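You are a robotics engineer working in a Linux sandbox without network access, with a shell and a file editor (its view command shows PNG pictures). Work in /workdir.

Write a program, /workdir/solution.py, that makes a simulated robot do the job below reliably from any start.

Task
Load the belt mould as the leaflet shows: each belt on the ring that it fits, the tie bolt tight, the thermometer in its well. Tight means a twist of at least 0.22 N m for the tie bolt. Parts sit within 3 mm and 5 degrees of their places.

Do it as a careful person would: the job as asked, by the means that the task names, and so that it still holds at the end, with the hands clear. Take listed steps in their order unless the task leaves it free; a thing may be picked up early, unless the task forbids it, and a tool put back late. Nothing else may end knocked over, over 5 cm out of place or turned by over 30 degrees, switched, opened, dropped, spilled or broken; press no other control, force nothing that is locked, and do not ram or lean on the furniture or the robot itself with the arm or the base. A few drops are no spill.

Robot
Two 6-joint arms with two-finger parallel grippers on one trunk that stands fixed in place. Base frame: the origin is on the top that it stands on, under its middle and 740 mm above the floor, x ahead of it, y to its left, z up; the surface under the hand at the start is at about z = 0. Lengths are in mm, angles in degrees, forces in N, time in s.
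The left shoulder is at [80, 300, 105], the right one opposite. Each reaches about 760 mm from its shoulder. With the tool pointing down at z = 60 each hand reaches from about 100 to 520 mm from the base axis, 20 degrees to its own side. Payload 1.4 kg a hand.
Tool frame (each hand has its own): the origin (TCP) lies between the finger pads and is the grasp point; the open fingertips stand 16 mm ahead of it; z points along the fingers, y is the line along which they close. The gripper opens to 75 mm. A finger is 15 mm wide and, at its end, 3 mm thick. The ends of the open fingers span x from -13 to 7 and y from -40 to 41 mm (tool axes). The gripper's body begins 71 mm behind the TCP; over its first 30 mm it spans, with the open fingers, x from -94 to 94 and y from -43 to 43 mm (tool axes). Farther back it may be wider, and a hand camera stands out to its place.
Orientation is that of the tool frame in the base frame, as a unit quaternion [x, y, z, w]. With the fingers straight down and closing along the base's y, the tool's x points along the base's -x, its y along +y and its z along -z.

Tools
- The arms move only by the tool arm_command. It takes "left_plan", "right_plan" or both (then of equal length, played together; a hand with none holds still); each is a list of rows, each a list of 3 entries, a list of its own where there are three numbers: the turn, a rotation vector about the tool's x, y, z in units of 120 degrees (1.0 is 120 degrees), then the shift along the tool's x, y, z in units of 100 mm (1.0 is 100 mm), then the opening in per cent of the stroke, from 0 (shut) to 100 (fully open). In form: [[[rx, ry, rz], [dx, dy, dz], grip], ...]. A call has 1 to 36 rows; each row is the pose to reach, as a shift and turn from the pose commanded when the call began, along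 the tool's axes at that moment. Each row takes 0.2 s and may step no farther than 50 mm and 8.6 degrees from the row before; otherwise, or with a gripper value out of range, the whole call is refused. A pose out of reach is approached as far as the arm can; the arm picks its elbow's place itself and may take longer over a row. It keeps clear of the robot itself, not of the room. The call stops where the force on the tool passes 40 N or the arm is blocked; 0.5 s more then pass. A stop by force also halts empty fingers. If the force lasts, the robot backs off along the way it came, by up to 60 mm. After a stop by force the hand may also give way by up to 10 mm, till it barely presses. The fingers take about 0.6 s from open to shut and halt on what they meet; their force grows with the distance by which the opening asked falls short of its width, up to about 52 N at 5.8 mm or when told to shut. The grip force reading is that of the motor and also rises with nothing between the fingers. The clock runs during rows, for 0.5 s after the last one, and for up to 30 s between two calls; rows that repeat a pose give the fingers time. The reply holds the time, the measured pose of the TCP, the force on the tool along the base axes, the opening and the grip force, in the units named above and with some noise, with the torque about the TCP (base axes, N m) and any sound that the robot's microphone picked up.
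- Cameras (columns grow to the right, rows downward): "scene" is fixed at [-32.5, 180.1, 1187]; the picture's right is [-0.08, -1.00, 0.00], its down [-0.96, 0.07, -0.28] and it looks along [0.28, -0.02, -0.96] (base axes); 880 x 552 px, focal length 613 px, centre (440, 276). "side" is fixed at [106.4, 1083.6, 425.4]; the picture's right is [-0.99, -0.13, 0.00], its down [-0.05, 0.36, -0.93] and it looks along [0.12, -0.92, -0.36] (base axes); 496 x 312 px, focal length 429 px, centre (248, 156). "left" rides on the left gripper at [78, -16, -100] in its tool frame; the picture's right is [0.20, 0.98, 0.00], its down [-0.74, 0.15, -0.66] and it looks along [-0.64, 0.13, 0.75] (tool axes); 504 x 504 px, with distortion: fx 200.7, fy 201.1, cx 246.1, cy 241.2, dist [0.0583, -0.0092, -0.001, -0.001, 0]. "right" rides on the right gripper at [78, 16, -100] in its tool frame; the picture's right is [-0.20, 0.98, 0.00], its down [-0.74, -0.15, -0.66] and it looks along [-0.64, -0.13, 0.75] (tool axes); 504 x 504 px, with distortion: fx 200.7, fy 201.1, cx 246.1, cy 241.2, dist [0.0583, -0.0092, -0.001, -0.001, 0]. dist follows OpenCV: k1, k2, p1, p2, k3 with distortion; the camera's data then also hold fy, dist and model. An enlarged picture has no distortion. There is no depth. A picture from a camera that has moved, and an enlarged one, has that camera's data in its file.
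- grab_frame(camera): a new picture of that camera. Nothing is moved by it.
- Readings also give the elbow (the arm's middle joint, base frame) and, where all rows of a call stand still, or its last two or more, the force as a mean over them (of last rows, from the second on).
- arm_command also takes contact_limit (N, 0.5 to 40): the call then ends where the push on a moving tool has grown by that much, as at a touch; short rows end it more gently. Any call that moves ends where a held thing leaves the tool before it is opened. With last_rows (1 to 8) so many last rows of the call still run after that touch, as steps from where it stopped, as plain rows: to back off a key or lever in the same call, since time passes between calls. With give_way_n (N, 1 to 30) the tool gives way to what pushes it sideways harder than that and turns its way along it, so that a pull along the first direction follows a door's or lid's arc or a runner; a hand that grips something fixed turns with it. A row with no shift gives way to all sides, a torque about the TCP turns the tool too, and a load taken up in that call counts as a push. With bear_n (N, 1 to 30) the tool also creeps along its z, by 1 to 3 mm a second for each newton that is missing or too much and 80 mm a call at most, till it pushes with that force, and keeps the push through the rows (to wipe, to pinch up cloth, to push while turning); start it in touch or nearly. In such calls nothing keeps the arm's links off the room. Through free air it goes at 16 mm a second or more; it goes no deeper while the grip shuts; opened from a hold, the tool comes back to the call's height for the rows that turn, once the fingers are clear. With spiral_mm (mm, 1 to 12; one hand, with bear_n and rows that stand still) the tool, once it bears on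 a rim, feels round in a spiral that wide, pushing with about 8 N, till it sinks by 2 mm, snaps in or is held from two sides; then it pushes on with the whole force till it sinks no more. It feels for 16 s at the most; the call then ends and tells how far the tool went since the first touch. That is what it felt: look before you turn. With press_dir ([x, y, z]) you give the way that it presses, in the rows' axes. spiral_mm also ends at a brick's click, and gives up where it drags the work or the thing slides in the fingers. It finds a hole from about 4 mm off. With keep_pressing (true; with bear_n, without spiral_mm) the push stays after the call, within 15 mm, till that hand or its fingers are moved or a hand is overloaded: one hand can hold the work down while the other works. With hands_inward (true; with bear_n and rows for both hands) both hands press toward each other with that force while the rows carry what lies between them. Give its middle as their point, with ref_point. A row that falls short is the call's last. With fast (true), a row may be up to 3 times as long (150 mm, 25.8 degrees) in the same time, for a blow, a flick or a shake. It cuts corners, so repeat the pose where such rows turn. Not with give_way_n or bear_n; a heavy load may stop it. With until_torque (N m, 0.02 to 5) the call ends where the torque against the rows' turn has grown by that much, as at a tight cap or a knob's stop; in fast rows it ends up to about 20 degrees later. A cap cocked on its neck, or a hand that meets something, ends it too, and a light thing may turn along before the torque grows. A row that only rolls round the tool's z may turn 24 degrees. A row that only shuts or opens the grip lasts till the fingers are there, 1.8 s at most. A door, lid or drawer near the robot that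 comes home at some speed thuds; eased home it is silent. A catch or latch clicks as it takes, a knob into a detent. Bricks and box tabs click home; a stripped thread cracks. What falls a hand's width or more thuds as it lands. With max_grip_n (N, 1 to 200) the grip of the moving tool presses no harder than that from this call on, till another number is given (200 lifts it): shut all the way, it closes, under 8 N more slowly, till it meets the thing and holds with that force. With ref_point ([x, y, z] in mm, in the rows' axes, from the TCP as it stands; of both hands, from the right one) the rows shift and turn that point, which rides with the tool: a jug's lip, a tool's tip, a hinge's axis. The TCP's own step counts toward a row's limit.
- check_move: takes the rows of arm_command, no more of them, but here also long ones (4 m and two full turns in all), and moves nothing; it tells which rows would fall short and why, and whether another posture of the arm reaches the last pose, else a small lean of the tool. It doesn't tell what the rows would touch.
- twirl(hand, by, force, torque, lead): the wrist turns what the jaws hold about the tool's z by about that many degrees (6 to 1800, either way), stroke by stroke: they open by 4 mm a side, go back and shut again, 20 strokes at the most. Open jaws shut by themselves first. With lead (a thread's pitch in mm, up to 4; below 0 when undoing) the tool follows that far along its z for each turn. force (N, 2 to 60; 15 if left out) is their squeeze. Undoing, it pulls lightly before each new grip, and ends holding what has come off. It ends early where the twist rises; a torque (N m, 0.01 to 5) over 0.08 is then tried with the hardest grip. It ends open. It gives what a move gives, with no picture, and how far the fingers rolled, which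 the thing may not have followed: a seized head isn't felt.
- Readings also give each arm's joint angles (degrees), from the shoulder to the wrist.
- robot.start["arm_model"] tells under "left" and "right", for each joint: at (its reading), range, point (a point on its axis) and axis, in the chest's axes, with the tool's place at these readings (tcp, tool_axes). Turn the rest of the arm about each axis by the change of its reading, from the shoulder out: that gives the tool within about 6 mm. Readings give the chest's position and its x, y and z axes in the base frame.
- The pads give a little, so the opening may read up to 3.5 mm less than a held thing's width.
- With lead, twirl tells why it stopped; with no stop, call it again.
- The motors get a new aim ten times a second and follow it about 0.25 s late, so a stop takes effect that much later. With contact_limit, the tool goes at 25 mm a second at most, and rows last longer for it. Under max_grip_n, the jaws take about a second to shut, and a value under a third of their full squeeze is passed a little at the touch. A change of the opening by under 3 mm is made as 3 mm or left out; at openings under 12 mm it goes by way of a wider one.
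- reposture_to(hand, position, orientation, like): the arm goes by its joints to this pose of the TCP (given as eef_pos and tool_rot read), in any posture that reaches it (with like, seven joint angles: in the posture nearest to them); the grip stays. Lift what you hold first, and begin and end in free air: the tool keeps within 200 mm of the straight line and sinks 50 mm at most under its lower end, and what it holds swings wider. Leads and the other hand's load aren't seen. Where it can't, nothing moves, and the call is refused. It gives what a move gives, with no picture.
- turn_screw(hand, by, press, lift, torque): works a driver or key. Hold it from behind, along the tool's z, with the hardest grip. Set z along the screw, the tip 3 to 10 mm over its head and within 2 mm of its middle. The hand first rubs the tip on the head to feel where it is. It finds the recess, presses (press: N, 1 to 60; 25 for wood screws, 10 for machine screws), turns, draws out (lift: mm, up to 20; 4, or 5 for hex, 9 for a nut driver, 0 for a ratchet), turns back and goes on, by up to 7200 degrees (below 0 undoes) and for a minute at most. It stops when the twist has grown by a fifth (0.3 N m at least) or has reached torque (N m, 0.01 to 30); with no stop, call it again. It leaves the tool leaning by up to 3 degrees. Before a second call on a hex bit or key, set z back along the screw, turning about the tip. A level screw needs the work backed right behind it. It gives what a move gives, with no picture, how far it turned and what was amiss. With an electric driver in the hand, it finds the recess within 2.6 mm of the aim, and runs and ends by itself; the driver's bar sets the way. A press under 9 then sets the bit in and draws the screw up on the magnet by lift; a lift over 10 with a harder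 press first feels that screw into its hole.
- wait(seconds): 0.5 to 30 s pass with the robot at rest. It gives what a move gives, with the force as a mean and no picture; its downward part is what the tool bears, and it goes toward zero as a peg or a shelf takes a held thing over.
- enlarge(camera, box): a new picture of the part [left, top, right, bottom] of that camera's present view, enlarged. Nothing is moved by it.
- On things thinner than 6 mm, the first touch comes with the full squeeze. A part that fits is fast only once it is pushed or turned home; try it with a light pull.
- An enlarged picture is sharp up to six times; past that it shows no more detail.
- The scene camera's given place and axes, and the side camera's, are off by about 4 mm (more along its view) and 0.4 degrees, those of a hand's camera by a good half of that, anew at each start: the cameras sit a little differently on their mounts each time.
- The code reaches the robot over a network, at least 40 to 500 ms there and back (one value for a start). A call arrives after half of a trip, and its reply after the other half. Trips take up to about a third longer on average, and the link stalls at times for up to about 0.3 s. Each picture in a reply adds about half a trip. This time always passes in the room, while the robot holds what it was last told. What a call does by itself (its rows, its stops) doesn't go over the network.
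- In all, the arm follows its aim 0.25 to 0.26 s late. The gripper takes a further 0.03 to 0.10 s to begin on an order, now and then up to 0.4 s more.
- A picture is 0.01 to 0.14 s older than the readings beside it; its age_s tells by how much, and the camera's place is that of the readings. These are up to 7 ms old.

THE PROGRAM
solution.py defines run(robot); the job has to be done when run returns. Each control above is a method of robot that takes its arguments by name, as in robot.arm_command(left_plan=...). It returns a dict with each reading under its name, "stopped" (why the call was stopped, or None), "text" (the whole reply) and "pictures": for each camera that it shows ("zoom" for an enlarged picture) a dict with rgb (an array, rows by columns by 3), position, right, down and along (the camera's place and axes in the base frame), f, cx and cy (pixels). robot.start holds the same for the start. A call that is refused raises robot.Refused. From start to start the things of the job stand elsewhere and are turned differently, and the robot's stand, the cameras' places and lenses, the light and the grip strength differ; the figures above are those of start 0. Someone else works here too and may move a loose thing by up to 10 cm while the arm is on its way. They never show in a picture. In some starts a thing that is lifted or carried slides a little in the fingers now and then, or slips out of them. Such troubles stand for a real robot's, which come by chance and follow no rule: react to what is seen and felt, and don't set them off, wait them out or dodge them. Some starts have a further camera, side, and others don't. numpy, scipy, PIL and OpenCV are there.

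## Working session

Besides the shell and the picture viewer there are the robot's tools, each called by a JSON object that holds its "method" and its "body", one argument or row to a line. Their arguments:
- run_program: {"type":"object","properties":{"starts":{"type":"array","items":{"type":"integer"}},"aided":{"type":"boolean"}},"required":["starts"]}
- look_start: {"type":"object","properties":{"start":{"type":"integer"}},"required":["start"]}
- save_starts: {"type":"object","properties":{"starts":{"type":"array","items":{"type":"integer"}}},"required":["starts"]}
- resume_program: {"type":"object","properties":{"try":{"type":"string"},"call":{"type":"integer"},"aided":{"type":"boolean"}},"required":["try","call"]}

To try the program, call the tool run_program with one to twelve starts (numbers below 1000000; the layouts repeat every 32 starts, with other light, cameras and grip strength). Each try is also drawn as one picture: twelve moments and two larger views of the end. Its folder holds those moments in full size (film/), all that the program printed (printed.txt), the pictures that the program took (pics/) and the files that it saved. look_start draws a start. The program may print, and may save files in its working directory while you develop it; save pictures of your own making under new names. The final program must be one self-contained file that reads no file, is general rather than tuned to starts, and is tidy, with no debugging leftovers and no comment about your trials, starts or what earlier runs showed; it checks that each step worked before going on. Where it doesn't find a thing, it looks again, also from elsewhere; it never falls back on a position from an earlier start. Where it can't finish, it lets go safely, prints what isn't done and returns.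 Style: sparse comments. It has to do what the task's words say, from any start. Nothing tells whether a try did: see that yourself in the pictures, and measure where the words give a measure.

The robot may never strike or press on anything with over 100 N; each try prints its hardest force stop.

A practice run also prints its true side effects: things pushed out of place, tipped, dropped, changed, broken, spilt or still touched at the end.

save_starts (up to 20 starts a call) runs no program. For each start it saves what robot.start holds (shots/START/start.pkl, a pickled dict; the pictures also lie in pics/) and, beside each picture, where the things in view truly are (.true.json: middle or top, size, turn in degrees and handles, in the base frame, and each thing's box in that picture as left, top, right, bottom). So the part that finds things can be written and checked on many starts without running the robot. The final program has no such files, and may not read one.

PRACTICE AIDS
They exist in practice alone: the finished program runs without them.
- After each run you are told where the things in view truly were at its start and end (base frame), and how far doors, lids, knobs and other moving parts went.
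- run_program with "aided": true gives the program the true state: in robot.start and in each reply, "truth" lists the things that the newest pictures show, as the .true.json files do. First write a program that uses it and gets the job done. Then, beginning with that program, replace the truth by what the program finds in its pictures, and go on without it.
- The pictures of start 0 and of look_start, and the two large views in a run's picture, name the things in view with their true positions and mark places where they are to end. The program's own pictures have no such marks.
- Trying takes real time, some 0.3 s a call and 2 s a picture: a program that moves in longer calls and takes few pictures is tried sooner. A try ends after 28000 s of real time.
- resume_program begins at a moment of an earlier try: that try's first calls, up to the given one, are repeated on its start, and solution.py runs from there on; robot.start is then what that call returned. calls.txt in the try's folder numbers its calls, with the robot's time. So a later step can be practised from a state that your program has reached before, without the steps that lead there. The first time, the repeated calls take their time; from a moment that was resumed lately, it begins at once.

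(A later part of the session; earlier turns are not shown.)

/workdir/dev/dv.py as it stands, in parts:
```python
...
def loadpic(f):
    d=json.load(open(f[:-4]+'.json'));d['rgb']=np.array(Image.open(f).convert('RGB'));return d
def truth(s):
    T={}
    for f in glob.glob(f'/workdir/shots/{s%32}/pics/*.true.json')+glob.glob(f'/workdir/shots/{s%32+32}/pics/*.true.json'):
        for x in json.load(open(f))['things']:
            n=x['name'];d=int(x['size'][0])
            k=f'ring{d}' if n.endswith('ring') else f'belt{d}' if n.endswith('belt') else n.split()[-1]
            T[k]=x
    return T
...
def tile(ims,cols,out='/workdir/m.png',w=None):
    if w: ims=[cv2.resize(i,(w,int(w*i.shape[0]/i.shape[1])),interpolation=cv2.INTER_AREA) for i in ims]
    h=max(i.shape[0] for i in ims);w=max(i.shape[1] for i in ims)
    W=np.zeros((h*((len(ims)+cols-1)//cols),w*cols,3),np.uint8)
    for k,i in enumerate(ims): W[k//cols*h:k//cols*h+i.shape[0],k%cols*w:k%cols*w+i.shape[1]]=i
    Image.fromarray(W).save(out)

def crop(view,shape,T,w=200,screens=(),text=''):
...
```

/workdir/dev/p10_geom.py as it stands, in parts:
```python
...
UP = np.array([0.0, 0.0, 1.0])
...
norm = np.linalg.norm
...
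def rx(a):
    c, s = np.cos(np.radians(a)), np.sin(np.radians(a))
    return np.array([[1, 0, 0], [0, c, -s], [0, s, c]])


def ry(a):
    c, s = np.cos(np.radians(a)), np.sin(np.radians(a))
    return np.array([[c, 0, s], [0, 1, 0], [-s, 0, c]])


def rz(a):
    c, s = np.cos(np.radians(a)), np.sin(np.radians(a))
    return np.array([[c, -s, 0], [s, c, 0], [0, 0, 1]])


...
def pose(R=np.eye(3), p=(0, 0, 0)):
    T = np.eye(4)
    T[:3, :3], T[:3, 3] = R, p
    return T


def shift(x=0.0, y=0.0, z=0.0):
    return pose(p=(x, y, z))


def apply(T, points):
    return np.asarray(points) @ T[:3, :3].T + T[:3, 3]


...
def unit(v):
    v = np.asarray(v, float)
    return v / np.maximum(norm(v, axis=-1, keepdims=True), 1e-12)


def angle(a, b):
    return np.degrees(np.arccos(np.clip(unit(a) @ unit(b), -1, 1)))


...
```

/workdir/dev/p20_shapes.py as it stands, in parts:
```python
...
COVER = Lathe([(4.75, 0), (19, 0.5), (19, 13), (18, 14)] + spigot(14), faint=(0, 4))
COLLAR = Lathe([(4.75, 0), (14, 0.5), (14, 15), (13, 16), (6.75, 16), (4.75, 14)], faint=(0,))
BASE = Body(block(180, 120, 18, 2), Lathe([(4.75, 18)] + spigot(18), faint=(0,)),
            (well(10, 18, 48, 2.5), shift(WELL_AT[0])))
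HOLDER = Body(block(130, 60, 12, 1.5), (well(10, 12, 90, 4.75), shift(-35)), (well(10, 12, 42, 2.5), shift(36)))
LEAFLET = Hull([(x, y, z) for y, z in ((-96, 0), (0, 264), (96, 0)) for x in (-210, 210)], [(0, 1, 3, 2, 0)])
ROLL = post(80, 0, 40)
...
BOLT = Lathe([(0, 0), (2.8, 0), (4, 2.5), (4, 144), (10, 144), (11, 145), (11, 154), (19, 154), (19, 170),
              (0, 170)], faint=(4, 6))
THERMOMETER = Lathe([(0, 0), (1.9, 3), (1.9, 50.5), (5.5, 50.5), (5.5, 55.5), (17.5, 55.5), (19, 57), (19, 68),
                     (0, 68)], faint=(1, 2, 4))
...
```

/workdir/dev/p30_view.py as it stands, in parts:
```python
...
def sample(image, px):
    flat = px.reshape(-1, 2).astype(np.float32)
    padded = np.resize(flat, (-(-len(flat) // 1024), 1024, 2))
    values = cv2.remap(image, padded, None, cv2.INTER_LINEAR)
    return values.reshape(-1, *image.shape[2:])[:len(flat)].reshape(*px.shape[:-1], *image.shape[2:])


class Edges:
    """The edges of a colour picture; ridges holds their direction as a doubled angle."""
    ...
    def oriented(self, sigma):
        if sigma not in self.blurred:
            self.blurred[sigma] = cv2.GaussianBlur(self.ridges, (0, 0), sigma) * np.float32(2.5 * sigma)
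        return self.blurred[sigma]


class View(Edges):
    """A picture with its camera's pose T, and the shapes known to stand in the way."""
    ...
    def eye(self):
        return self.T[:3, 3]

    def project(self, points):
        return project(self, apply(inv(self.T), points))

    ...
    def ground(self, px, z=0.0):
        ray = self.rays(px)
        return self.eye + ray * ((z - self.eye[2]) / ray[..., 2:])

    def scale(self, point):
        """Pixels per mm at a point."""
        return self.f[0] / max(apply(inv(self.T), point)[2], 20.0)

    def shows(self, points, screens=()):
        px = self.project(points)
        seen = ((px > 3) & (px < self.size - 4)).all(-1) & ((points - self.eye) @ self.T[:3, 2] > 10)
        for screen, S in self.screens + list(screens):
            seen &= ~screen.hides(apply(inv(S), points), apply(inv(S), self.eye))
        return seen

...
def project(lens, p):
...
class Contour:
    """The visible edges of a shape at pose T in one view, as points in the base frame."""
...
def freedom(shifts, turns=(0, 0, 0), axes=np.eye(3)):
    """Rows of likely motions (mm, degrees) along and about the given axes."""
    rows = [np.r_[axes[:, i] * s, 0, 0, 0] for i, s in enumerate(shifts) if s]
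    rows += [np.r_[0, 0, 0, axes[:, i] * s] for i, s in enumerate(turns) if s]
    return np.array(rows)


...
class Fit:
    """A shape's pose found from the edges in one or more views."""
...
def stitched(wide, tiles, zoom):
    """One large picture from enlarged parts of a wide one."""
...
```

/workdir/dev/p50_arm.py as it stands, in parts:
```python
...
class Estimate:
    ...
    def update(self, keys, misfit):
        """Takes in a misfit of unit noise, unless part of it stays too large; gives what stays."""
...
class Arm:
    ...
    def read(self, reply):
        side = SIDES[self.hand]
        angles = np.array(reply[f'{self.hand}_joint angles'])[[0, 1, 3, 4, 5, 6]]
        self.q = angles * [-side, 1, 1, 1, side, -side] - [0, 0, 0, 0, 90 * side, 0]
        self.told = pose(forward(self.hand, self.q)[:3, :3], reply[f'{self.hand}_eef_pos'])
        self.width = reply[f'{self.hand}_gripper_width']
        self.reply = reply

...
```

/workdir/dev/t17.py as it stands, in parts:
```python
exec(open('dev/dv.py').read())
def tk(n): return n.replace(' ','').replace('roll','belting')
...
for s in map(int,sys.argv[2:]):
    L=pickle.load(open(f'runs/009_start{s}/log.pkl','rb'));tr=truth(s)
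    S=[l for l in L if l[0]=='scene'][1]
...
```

View /workdir/m.png

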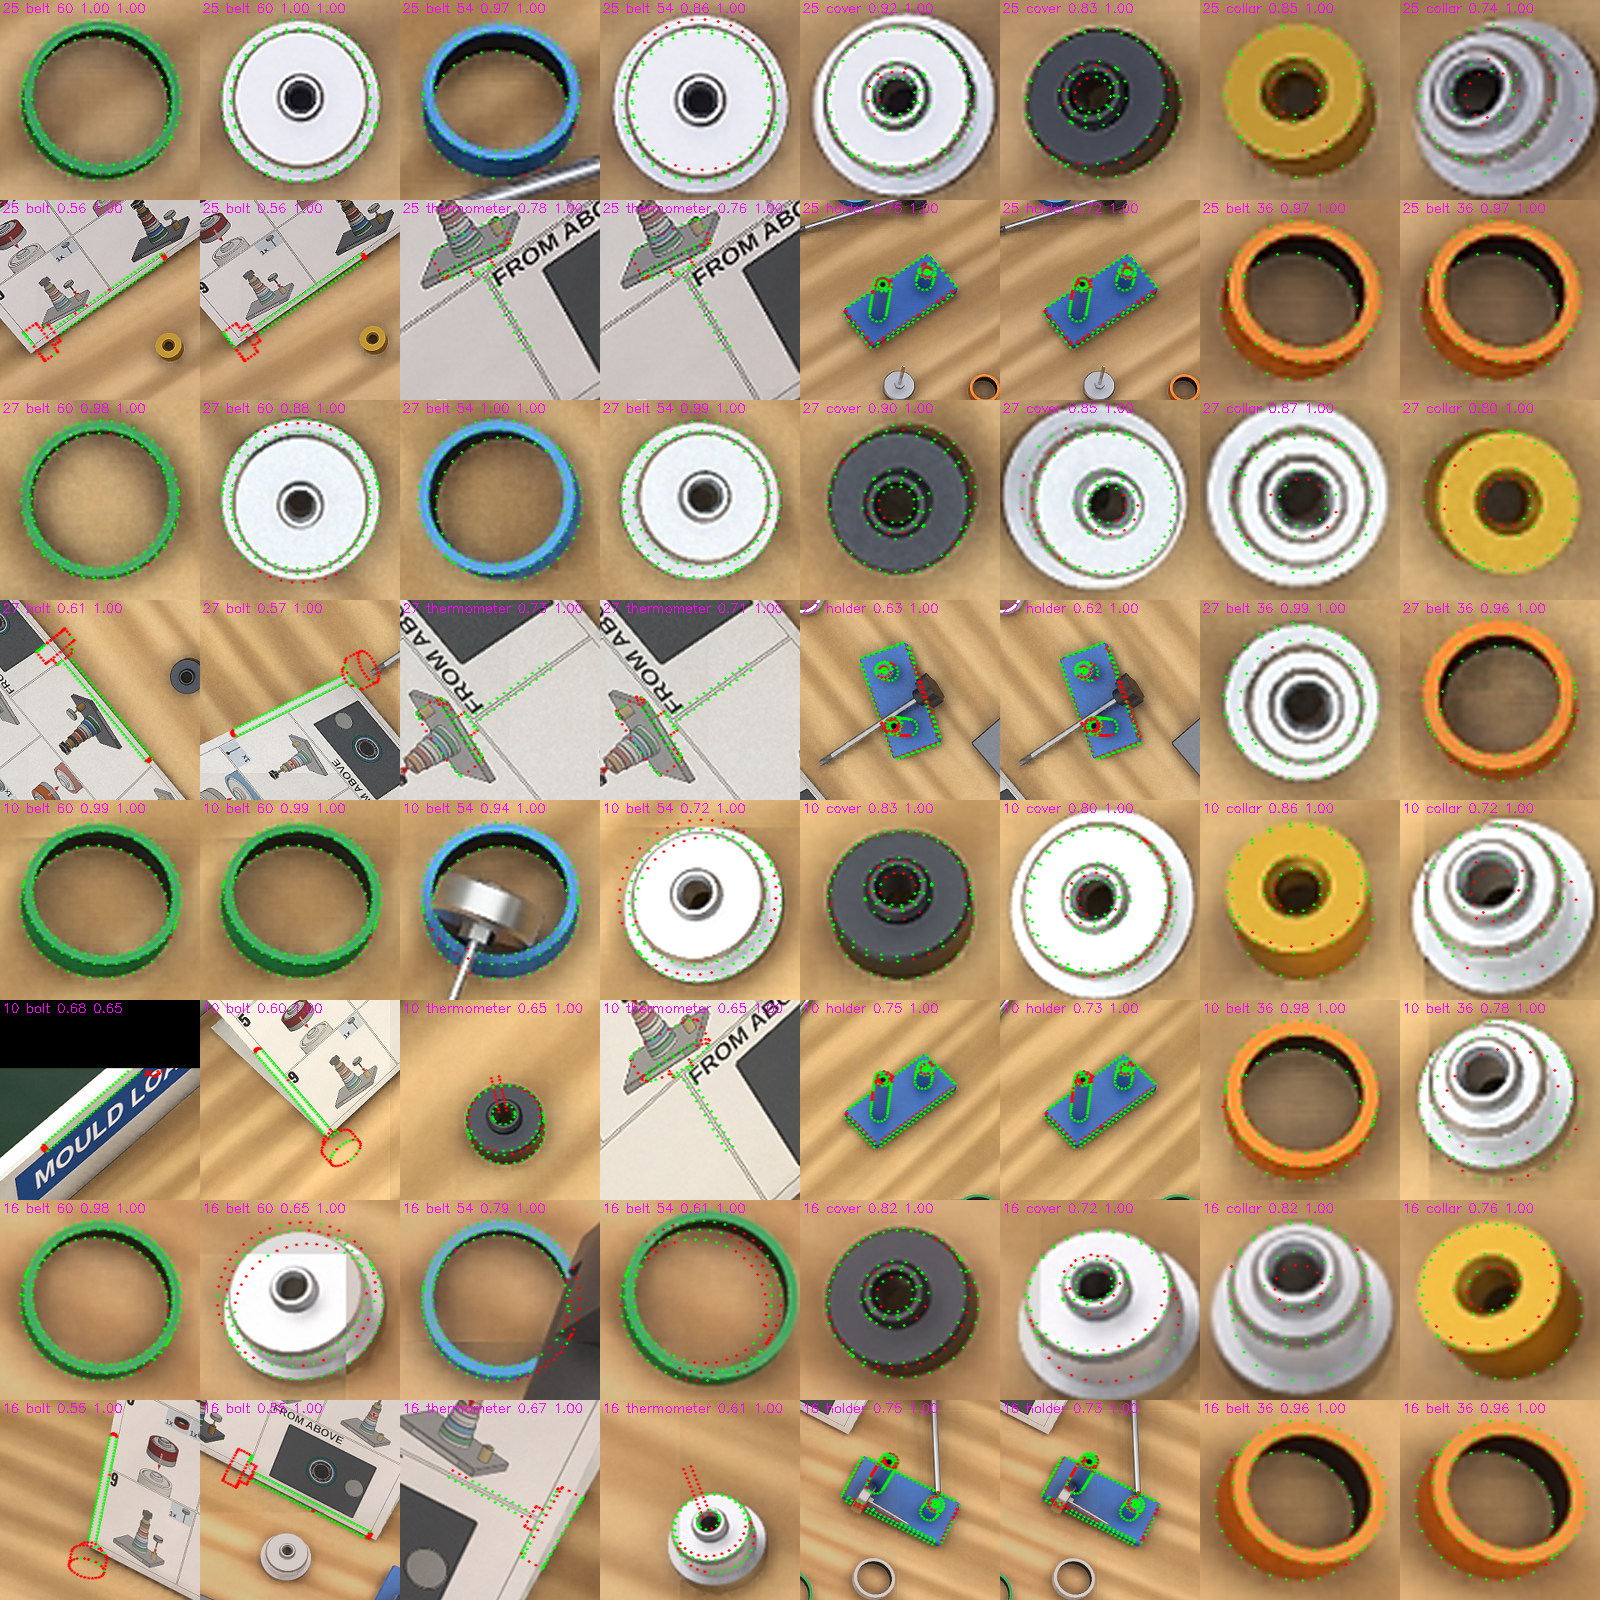

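```bash
cd /workdir; cat > dev/p35_find.py <<'E'


# ---------------------------------------------------------------- finding things

SIZES = (60, 54, 48, 42, 36)
ROUND = {f'{kind} {size}': make(size) for size in SIZES for kind, make in (('ring', ring), ('belt', belt))}
ROUND.update(cover=COVER, collar=COLLAR)
SHAPES = dict(ROUND, base=BASE, holder=HOLDER, bolt=BOLT, thermometer=THERMOMETER, leaflet=LEAFLET, roll=ROLL)
RODS = ('bolt', 'thermometer')
ON_DIAL = pose(rx(180), (0, 0, 68))
ON_TABLE = freedom((5, 5, 0))

# Where to look (radius, height) and the ranges of lightness, chroma and hue to be seen there.
PAINTS = {f'ring {size}': ((size / 4 + 2, 21), (45, 101), (0, 20), None) for size in SIZES}
PAINTS.update({'belt 60': ((28.4, 12), (20, 95), (22, 130), (120, 175)),
               'belt 54': ((25.4, 12), (20, 95), (18, 130), (220, 300)),
               'belt 48': ((22.4, 12), (50, 101), (0, 24), None),
               'belt 42': ((19.4, 12), (15, 85), (30, 130), (10, 52)),
               'belt 36': ((16.4, 12), (35, 95), (40, 130), (45, 80)),
               'cover': ((14, 14), (0, 62), (0, 20), None),
               'collar': ((10, 16), (35, 101), (32, 130), (65, 105)),
               'bolt': ((17, 162), (0, 45), (0, 22), None),
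               'thermometer': ((12, 56), (25, 101), (0, 28), None),
               'base': ((40, 18), (10, 80), (0, 20), None),
               'holder': ((20, 12), (15, 90), (20, 130), (235, 310)),
               'roll': ((50, 40), (60, 101), (0, 20), None)})


def colourful(lab):
    """True on the wooden top and other coloured things, false on paper, metal and the robot."""
    return (np.hypot(lab[..., 1], lab[..., 2]) > 18) & (lab[..., 0] > 22)


def painted(view, name, T):
    (radius, z), *ranges = PAINTS[name]
    a = np.linspace(0, 2 * np.pi, 24, endpoint=False)
    points = apply(T, np.c_[radius * np.cos(a), radius * np.sin(a), np.full(24, z)])
    lab = sample(view.lab, view.project(points))[view.shows(points)]
    values = lab[:, 0], np.hypot(lab[:, 1], lab[:, 2]), np.degrees(np.arctan2(lab[:, 2], lab[:, 1])) % 360
    right = np.all([(span[0] <= v) & (v <= span[1]) for v, span in zip(values, ranges) if span], 0)
    return right.sum() > 0.4 * len(right)


def merit(view, name, fit):
    """How well a fit stands for the named thing: by its edges, its colour and the table round it."""
    contour = Contour(view, fit.shape, fit.T, most=150)
    if len(contour.px) < 8:
        return 0.0
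    aside = contour.normals * (1.5 + 3 * view.scale(fit.T[:3, 3]))
    px = np.vstack([contour.px + aside, contour.px - aside])
    points = view.ground(px, -1.0)
    around = px[view.shows(points, [(fit.shape, fit.T)])]
    table = colourful(sample(view.lab, around)).mean() if len(around) else 0
    return fit.support * fit.share ** 0.3 * min(1, 0.45 + 0.65 * table) * (1 if painted(view, name, fit.T) else 0.6)


def circle(radius):
    outward = np.exp(2j * np.pi * np.arange(60) / 60)
    return radius * outward, outward


def strokes(*lines):
    """Points and outward normals (as complex numbers) of clockwise lines (x, y, x, y), mirrored in x."""
    parts = [np.linspace(a + 1j * b, c + 1j * d, int(np.hypot(c - a, d - b) / 2.5) + 2) for a, b, c, d in lines]
    points = np.concatenate(parts)
    outward = np.concatenate([1j * np.exp(1j * np.angle(np.gradient(p))) for p in parts])
    return np.r_[points, points.conj()], np.r_[outward, outward.conj()]


def rectangle(length, width):
    x, y = length / 2, width / 2
    return strokes((-x, 0, -x, y), (-x, y, x, y), (x, y, x, 0))


def lying(middle, height, incline):
    """The pose of a rod that lies along x, given a point of its axis and how its head is raised."""
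    return shift(z=height) @ pose(ry(90 - incline)) @ shift(z=-middle)


class Overhead:
    """A view laid out flat on the table, in which outlines are sought."""

    def __init__(self, view, low, high):
        self.low = np.array(low, float)
        x, y = np.meshgrid(np.arange(low[0], high[0], 4.0), np.arange(low[1], high[1], 4.0))
        points = np.stack([x + 1.5, y + 1.5, np.full_like(x, 13)], -1)
        px = cv2.resize(view.project(points).astype(np.float32), None, fx=4, fy=4)
        flat = Edges(cv2.remap(view.rgb, px, None, cv2.INTER_LINEAR, borderMode=cv2.BORDER_REPLICATE))
        seen = view.shows(points.reshape(-1, 3)).reshape(x.shape).astype(np.float32)
        table = cv2.GaussianBlur(colourful(flat.lab).astype(np.float32), (0, 0), 0.8)
        self.spectra = {}
        for cell, blur in ((2, 1.6), (4, 4.0)):
            mask = cv2.resize(seen, None, fx=4 / cell, fy=4 / cell)
            field = flat.oriented(blur)[::cell, ::cell] @ np.complex64([1, 1j])
            layers = np.array([field / np.maximum(np.abs(field), 1), table[::cell, ::cell] - 0.5]) * mask
            self.spectra[cell] = fft.fft2(layers, [fft.next_fast_len(n + 100 // cell) for n in mask.shape])

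    def matches(self, outlines, yaws, cell, most, apart, grey=False):
        """The best places (pose, number of the outline) of any of the outlines."""
        spectra = self.spectra[cell]
        best, which = np.zeros(spectra.shape[1:], np.float32), np.zeros(spectra.shape[1:], int)
        trials = [(i, yaw) for i in range(len(outlines)) for yaw in yaws]
        for k, (i, yaw) in enumerate(trials):
            points, outward = np.array(outlines[i]) * np.exp(1j * np.radians(yaw))
            kernel = np.zeros(spectra.shape, np.complex64)
            for layer, offset, weight in ((0, 0, outward ** 2), (1, 3 * cell, 0.4), (1, -cell, -0.6 * grey)):
                at = (points + offset * outward) / cell
                np.add.at(kernel[layer], (np.rint(at.imag).astype(int), np.rint(at.real).astype(int)), weight)
            score = fft.ifft2((spectra * fft.fft2(kernel).conj()).sum(0)).real / len(points)
            which[score > best] = k
            best = np.maximum(best, score)
        found = []
        while len(found) < most and best.max() > 0.3:
            row, column = np.unravel_index(best.argmax(), best.shape)
            i, yaw = trials[which[row, column]]
            found.append((pose(rz(yaw), (*(self.low + [column * cell, row * cell]), 0)), i))
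            cv2.circle(best, (int(column), int(row)), int(apart / cell), 0, -1)
        return found


def glance(view, name, T, span):
    """A quick match of a thing near the pose T: its score and its pose."""
    contour = Contour(view, SHAPES[name], T, most=80)
    if contour.share < 0.45:
        return 0.0, T
    offsets = np.mgrid[-span:span + 1:1.25, -span:span + 1:1.25, 0:1].reshape(3, -1).T
    middle = contour.points.mean(0)
    steps = view.project(middle + offsets) - view.project(middle)
    scores = contour.scores(contour.px + steps[:, None], max(1.3, round(view.scale(middle))))
    T = shift(*offsets[scores.argmax()]) @ T
    return scores.max() * (1 if painted(view, name, T) else 0.5), T


def rod_freedom(T, reach=4.0, turn=6.0):
    along = unit(T[:3, 2] * [1, 1, 0])
    return freedom((reach, reach, 3), (0, turn, turn), np.c_[along, np.cross(UP, along), UP])


def detect(view, names, low=(-250, -830), high=(880, 830)):
    """Candidates (merit, name, pose) for the named things within a part of the table, best first."""
    overhead = Overhead(view, low, high)
    found = []

    def weigh(name, poses, free, span, count):
        shape = SHAPES[name]
        guesses = sorted((glance(view, name, T, span) for T in poses), key=lambda guess: -guess[0])
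        for T in [T for score, T in guesses[:count] if score > 0.15]:
            moves = rod_freedom(T) if free is None else free
            fit = Fit([view], shape, T, moves, pivot=apply(T, shape.centre), search=free is None)
            found.append((merit(view, name, fit), name, fit.T))

    radii = np.arange(12.5, 31, 1.5)
    circles = overhead.matches([circle(r) for r in radii], [0], 2, 45, 12)
    for name in [name for name in names if name in ROUND or name == 'thermometer']:
        rest = ON_DIAL if name == 'thermometer' else np.eye(4)
        weigh(name, [T @ rest for T, i in circles if -7.5 < radii[i] - SHAPES[name].radius < 3], ON_TABLE, 10, 3)
    for name, outline in (('base', rectangle(178, 118)), ('holder', rectangle(129, 59))):
        if name in names:
            places = overhead.matches([outline], range(0, 180, 5), 4, 6, 25, grey=name == 'base')
            poses = [T @ pose(rz(yaw)) for T, _ in places for yaw in (-2, 0, 2, 178, 180, 182)]
            weigh(name, poses, freedom((4, 4, 0), (0, 0, 2.5)), 8, 6)
    if 'roll' in names:
        weigh('roll', [T for T, _ in overhead.matches([circle(82)], [0], 4, 4, 30)], ON_TABLE, 28, 2)
    rods = {'bolt': (strokes((-80, 4, 55, 4), (68, 8, 68, 18), (70, 19, 84, 19), (85, 18, 85, 0)), 4,
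                     [lying(85, 12, 6), lying(85, 18, 9), lying(85, 17, 1)]),
            'thermometer': (strokes((-30, 1.9, 12, 1.9), (20, 6, 20, 18), (22, 19, 33, 19), (35, 18, 35, 0)), 10,
                            [lying(34, 12, 19), lying(34, 20, 0), lying(34, 16, 10)])}
    for name, (outline, step, rests) in rods.items():
        if name in names:
            places = overhead.matches([outline], range(0, 360, step), 2, 16, 10, grey=True)
            weigh(name, [T @ pose(rz(yaw)) @ rest for T, _ in places for yaw in (0, 180) for rest in rests],
                  None, 10, 5)
    return sorted(found, key=lambda candidate: -candidate[0])
E
cat > dev/t16.py <<'E'
exec(open('dev/dv.py').read())
def tk(n): return n.replace(' ','').replace('roll','belting')
ims=[]
for s in map(int,sys.argv[2:]):
    L=pickle.load(open(f'runs/009_start{s}/log.pkl','rb'));tr=truth(s)
    for S in [l for l in L if l[0]=='scene']:
        t=time.time();v=View(stitched(S[1],S[2],2.6));t1=time.time()
        N=[n for n in SHAPES if n!='leaflet'];F=detect(v,N)
        o=[]
        for n in N:
            x=tr.get(tk(n));fs=[f for f in F if f[1]==n]
            d=[norm((apply(f[2],SHAPES[n].centre)-x['centre'])[:2]) if x else -1 for f in fs]
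            good=max([f[0] for f,k in zip(fs,d) if k<22],default=0);bad=max([f[0] for f,k in zip(fs,d) if k>=22],default=0)
            o.append(f'{tk(n)[0]+tk(n)[-2:]} {good*100:.0f}/{bad*100:.0f}')
            if n in RODS and fs: ims.append(crop(v,SHAPES[n],fs[0][2],text=f'{s} {fs[0][0]:.2f}'))
        print(s,'%.1f'%(time.time()-t1),' '.join(o))
tile(ims,8,sys.argv[1])
E
python3 dev/t16.py m.png 7 10 14 16 & python3 dev/t16.py m2.png 20 25 27 40; wait; python3 -c "
from PIL import Image;import numpy as np
Image.fromarray(np.vstack([np.array(Image.open(f)) for f in ('m.png','m2.png')])).save('m.png')"
```

```text
7 4.6 r60 93/57 b60 98/0 r54 89/56 b54 80/36 r48 89/54 b48 0/49 r42 90/51 b42 100/30 r36 91/50 b36 92/37 cer 86/52 car 42/18 bse 87/0 her 0/0 blt 0/47 ter 82/60 bng 53/0
7 4.7 r60 94/60 b60 99/31 r54 88/54 b54 81/35 r48 89/48 b48 93/48 r42 90/55 b42 100/33 r36 91/51 b36 91/38 cer 88/47 car 80/17 bse 88/0 her 71/0 blt 62/27 ter 82/60 bng 66/0
10 4.7 r60 92/55 b60 0/35 r54 92/57 b54 79/34 r48 88/58 b48 0/60 r42 91/50 b42 100/39 r36 91/40 b36 98/37 cer 83/57 car 85/35 bse 95/0 her 0/0 blt 0/38 ter 54/67 bng 87/0
10 4.9 r60 91/58 b60 99/34 r54 92/57 b54 81/0 r48 88/58 b48 96/59 r42 91/61 b42 100/40 r36 92/46 b36 98/29 cer 83/57 car 86/24 bse 95/0 her 74/0 blt 0/31 ter 63/65 bng 90/0
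14 5.1 r60 89/40 b60 76/33 r54 0/48 b54 75/36 r48 67/60 b48 93/40 r42 90/55 b42 99/39 r36 83/46 b36 94/0 cer 79/32 car 85/40 bse 55/0 her 81/0 blt 49/42 ter 0/63 bng 37/0
14 5.0 r60 90/58 b60 76/34 r54 92/47 b54 74/33 r48 54/54 b48 93/0 r42 91/57 b42 0/36 r36 84/45 b36 94/0 cer 77/32 car 87/17 bse 93/0 her 82/0 blt 47/42 ter 55/63 bng 58/0
16 4.3 r60 88/0 b60 98/0 r54 0/43 b54 91/38 r48 0/55 b48 0/35 r42 91/54 b42 98/31 r36 86/41 b36 96/40 cer 83/46 car 77/16 bse 90/0 her 0/0 blt 0/36 ter 0/63 bng 94/0
16 4.4 r60 88/51 b60 98/30 r54 92/43 b54 66/37 r48 87/56 b48 98/56 r42 89/56 b42 98/34 r36 87/42 b36 96/26 cer 82/58 car 76/22 bse 90/0 her 74/0 blt 0/26 ter 57/54 bng 93/0
20 4.9 r60 91/35 b60 99/0 r54 0/45 b54 0/29 r48 88/51 b48 96/39 r42 89/51 b42 100/20 r36 79/38 b36 98/25 cer 82/44 car 0/32 bse 81/0 her 72/0 blt 63/42 ter 0/45 bng 63/0
20 4.9 r60 89/0 b60 52/23 r54 0/49 b54 0/34 r48 89/47 b48 98/38 r42 88/53 b42 0/25 r36 80/36 b36 0/27 cer 83/56 car 84/36 bse 0/22 her 0/0 blt 67/40 ter 57/45 bng 0/0
25 4.9 r60 77/61 b60 96/0 r54 90/57 b54 88/29 r48 85/55 b48 84/59 r42 91/54 b42 0/39 r36 85/50 b36 0/33 cer 84/30 car 82/28 bse 87/0 her 63/0 blt 0/41 ter 0/61 bng 70/0
25 4.9 r60 77/61 b60 100/0 r54 89/62 b54 88/29 r48 86/56 b48 90/61 r42 91/58 b42 98/26 r36 85/48 b36 92/42 cer 83/48 car 83/33 bse 87/0 her 75/0 blt 0/40 ter 74/61 bng 93/0
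27 5.1 r60 83/56 b60 71/39 r54 86/40 b54 62/44 r48 91/58 b48 85/62 r42 90/53 b42 100/36 r36 74/45 b36 0/44 cer 82/55 car 76/15 bse 79/0 her 58/0 blt 54/28 ter 68/59 bng 20/20
27 4.9 r60 85/63 b60 98/39 r54 86/38 b54 93/44 r48 92/43 b48 81/46 r42 89/54 b42 100/36 r36 75/39 b36 96/44 cer 82/49 car 74/33 bse 93/0 her 59/0 blt 56/28 ter 61/59 bng 72/0
40 4.5 r60 77/43 b60 40/28 r54 76/46 b54 98/25 r48 0/49 b48 97/50 r42 83/53 b42 0/33 r36 75/45 b36 93/19 cer 83/50 car 88/38 bse 42/0 her 74/0 blt 0/40 ter 0/72 bng 84/0
40 4.0 r60 79/45 b60 0/28 r54 76/47 b54 98/26 r48 0/56 b48 96/43 r42 82/48 b42 0/33 r36 74/47 b36 93/31 cer 83/52 car 92/38 bse 0/22 her 0/0 blt 0/27 ter 0/71 bng 79/0
```

View /workdir/m.png

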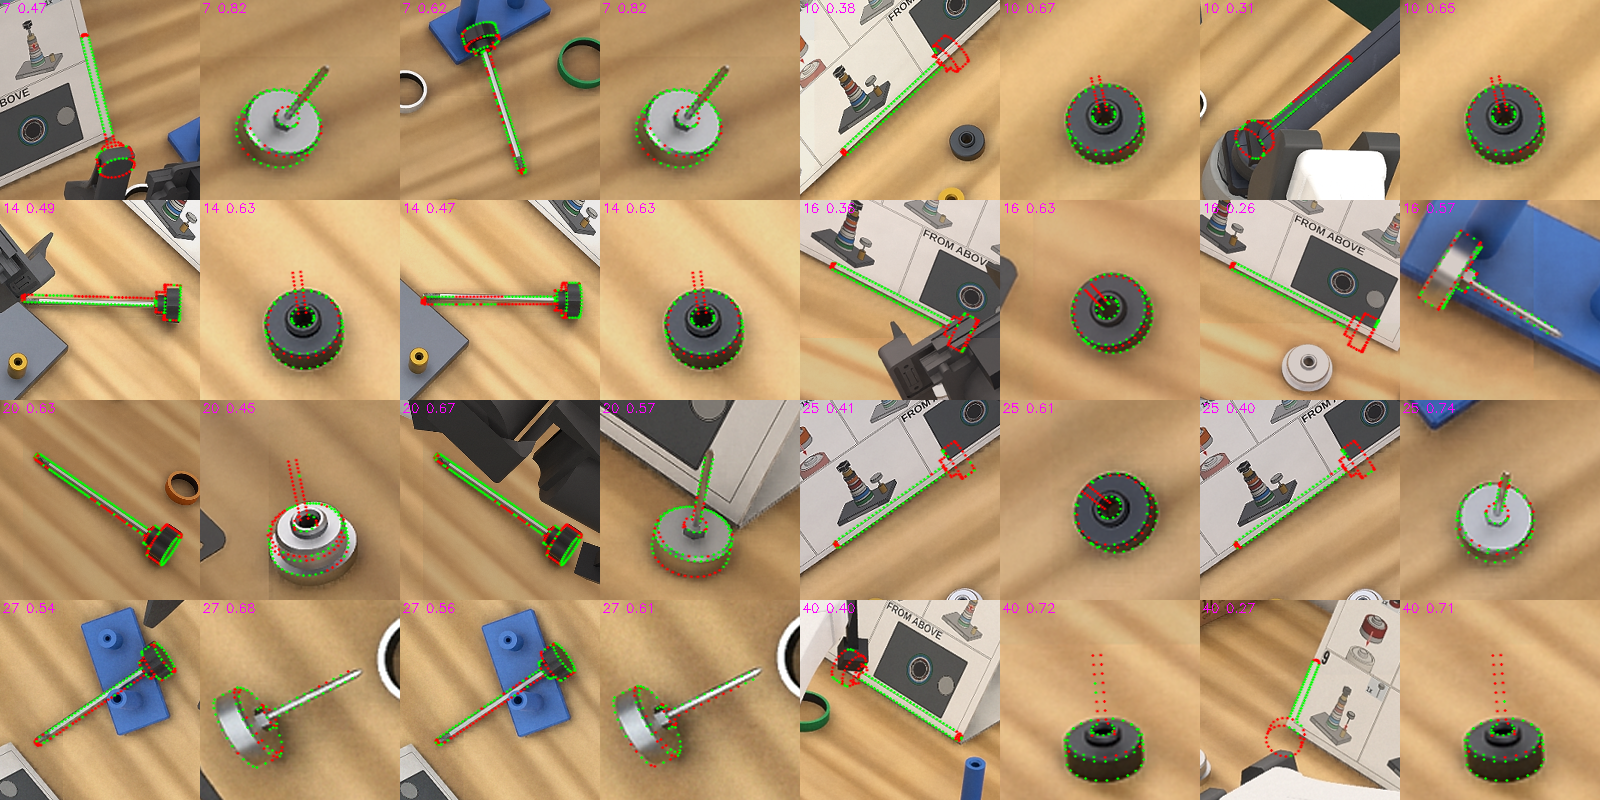

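```bash
cd /workdir; cat > dev/t18.py <<'E'
exec(open('dev/dv.py').read())
L=pickle.load(open('runs/006_start17/log.pkl','rb'))
ims=[L[i][3]['rgb'] for i in (81,83,85,87)]+[loadpic(f'runs/004_start0/pics/00{n}_zoom.png')['rgb'] for n in (4,5)]
for s in (10,16,25):
    S=[l for l in pickle.load(open(f'runs/009_start{s}/log.pkl','rb')) if l[0]=='scene'][1];v=View(stitched(S[1],S[2],2.6))
    c=v.project(np.array(truth(s)['bolt']['centre']));z=2.2
    ims.append(cv2.warpAffine(v.rgb,np.array([[z,0,252-z*c[0]],[0,z,252-z*c[1]]]),(504,504),flags=cv2.INTER_CUBIC))
tile(ims,3)
E
python3 dev/t18.py
```

```text
(no output)
```

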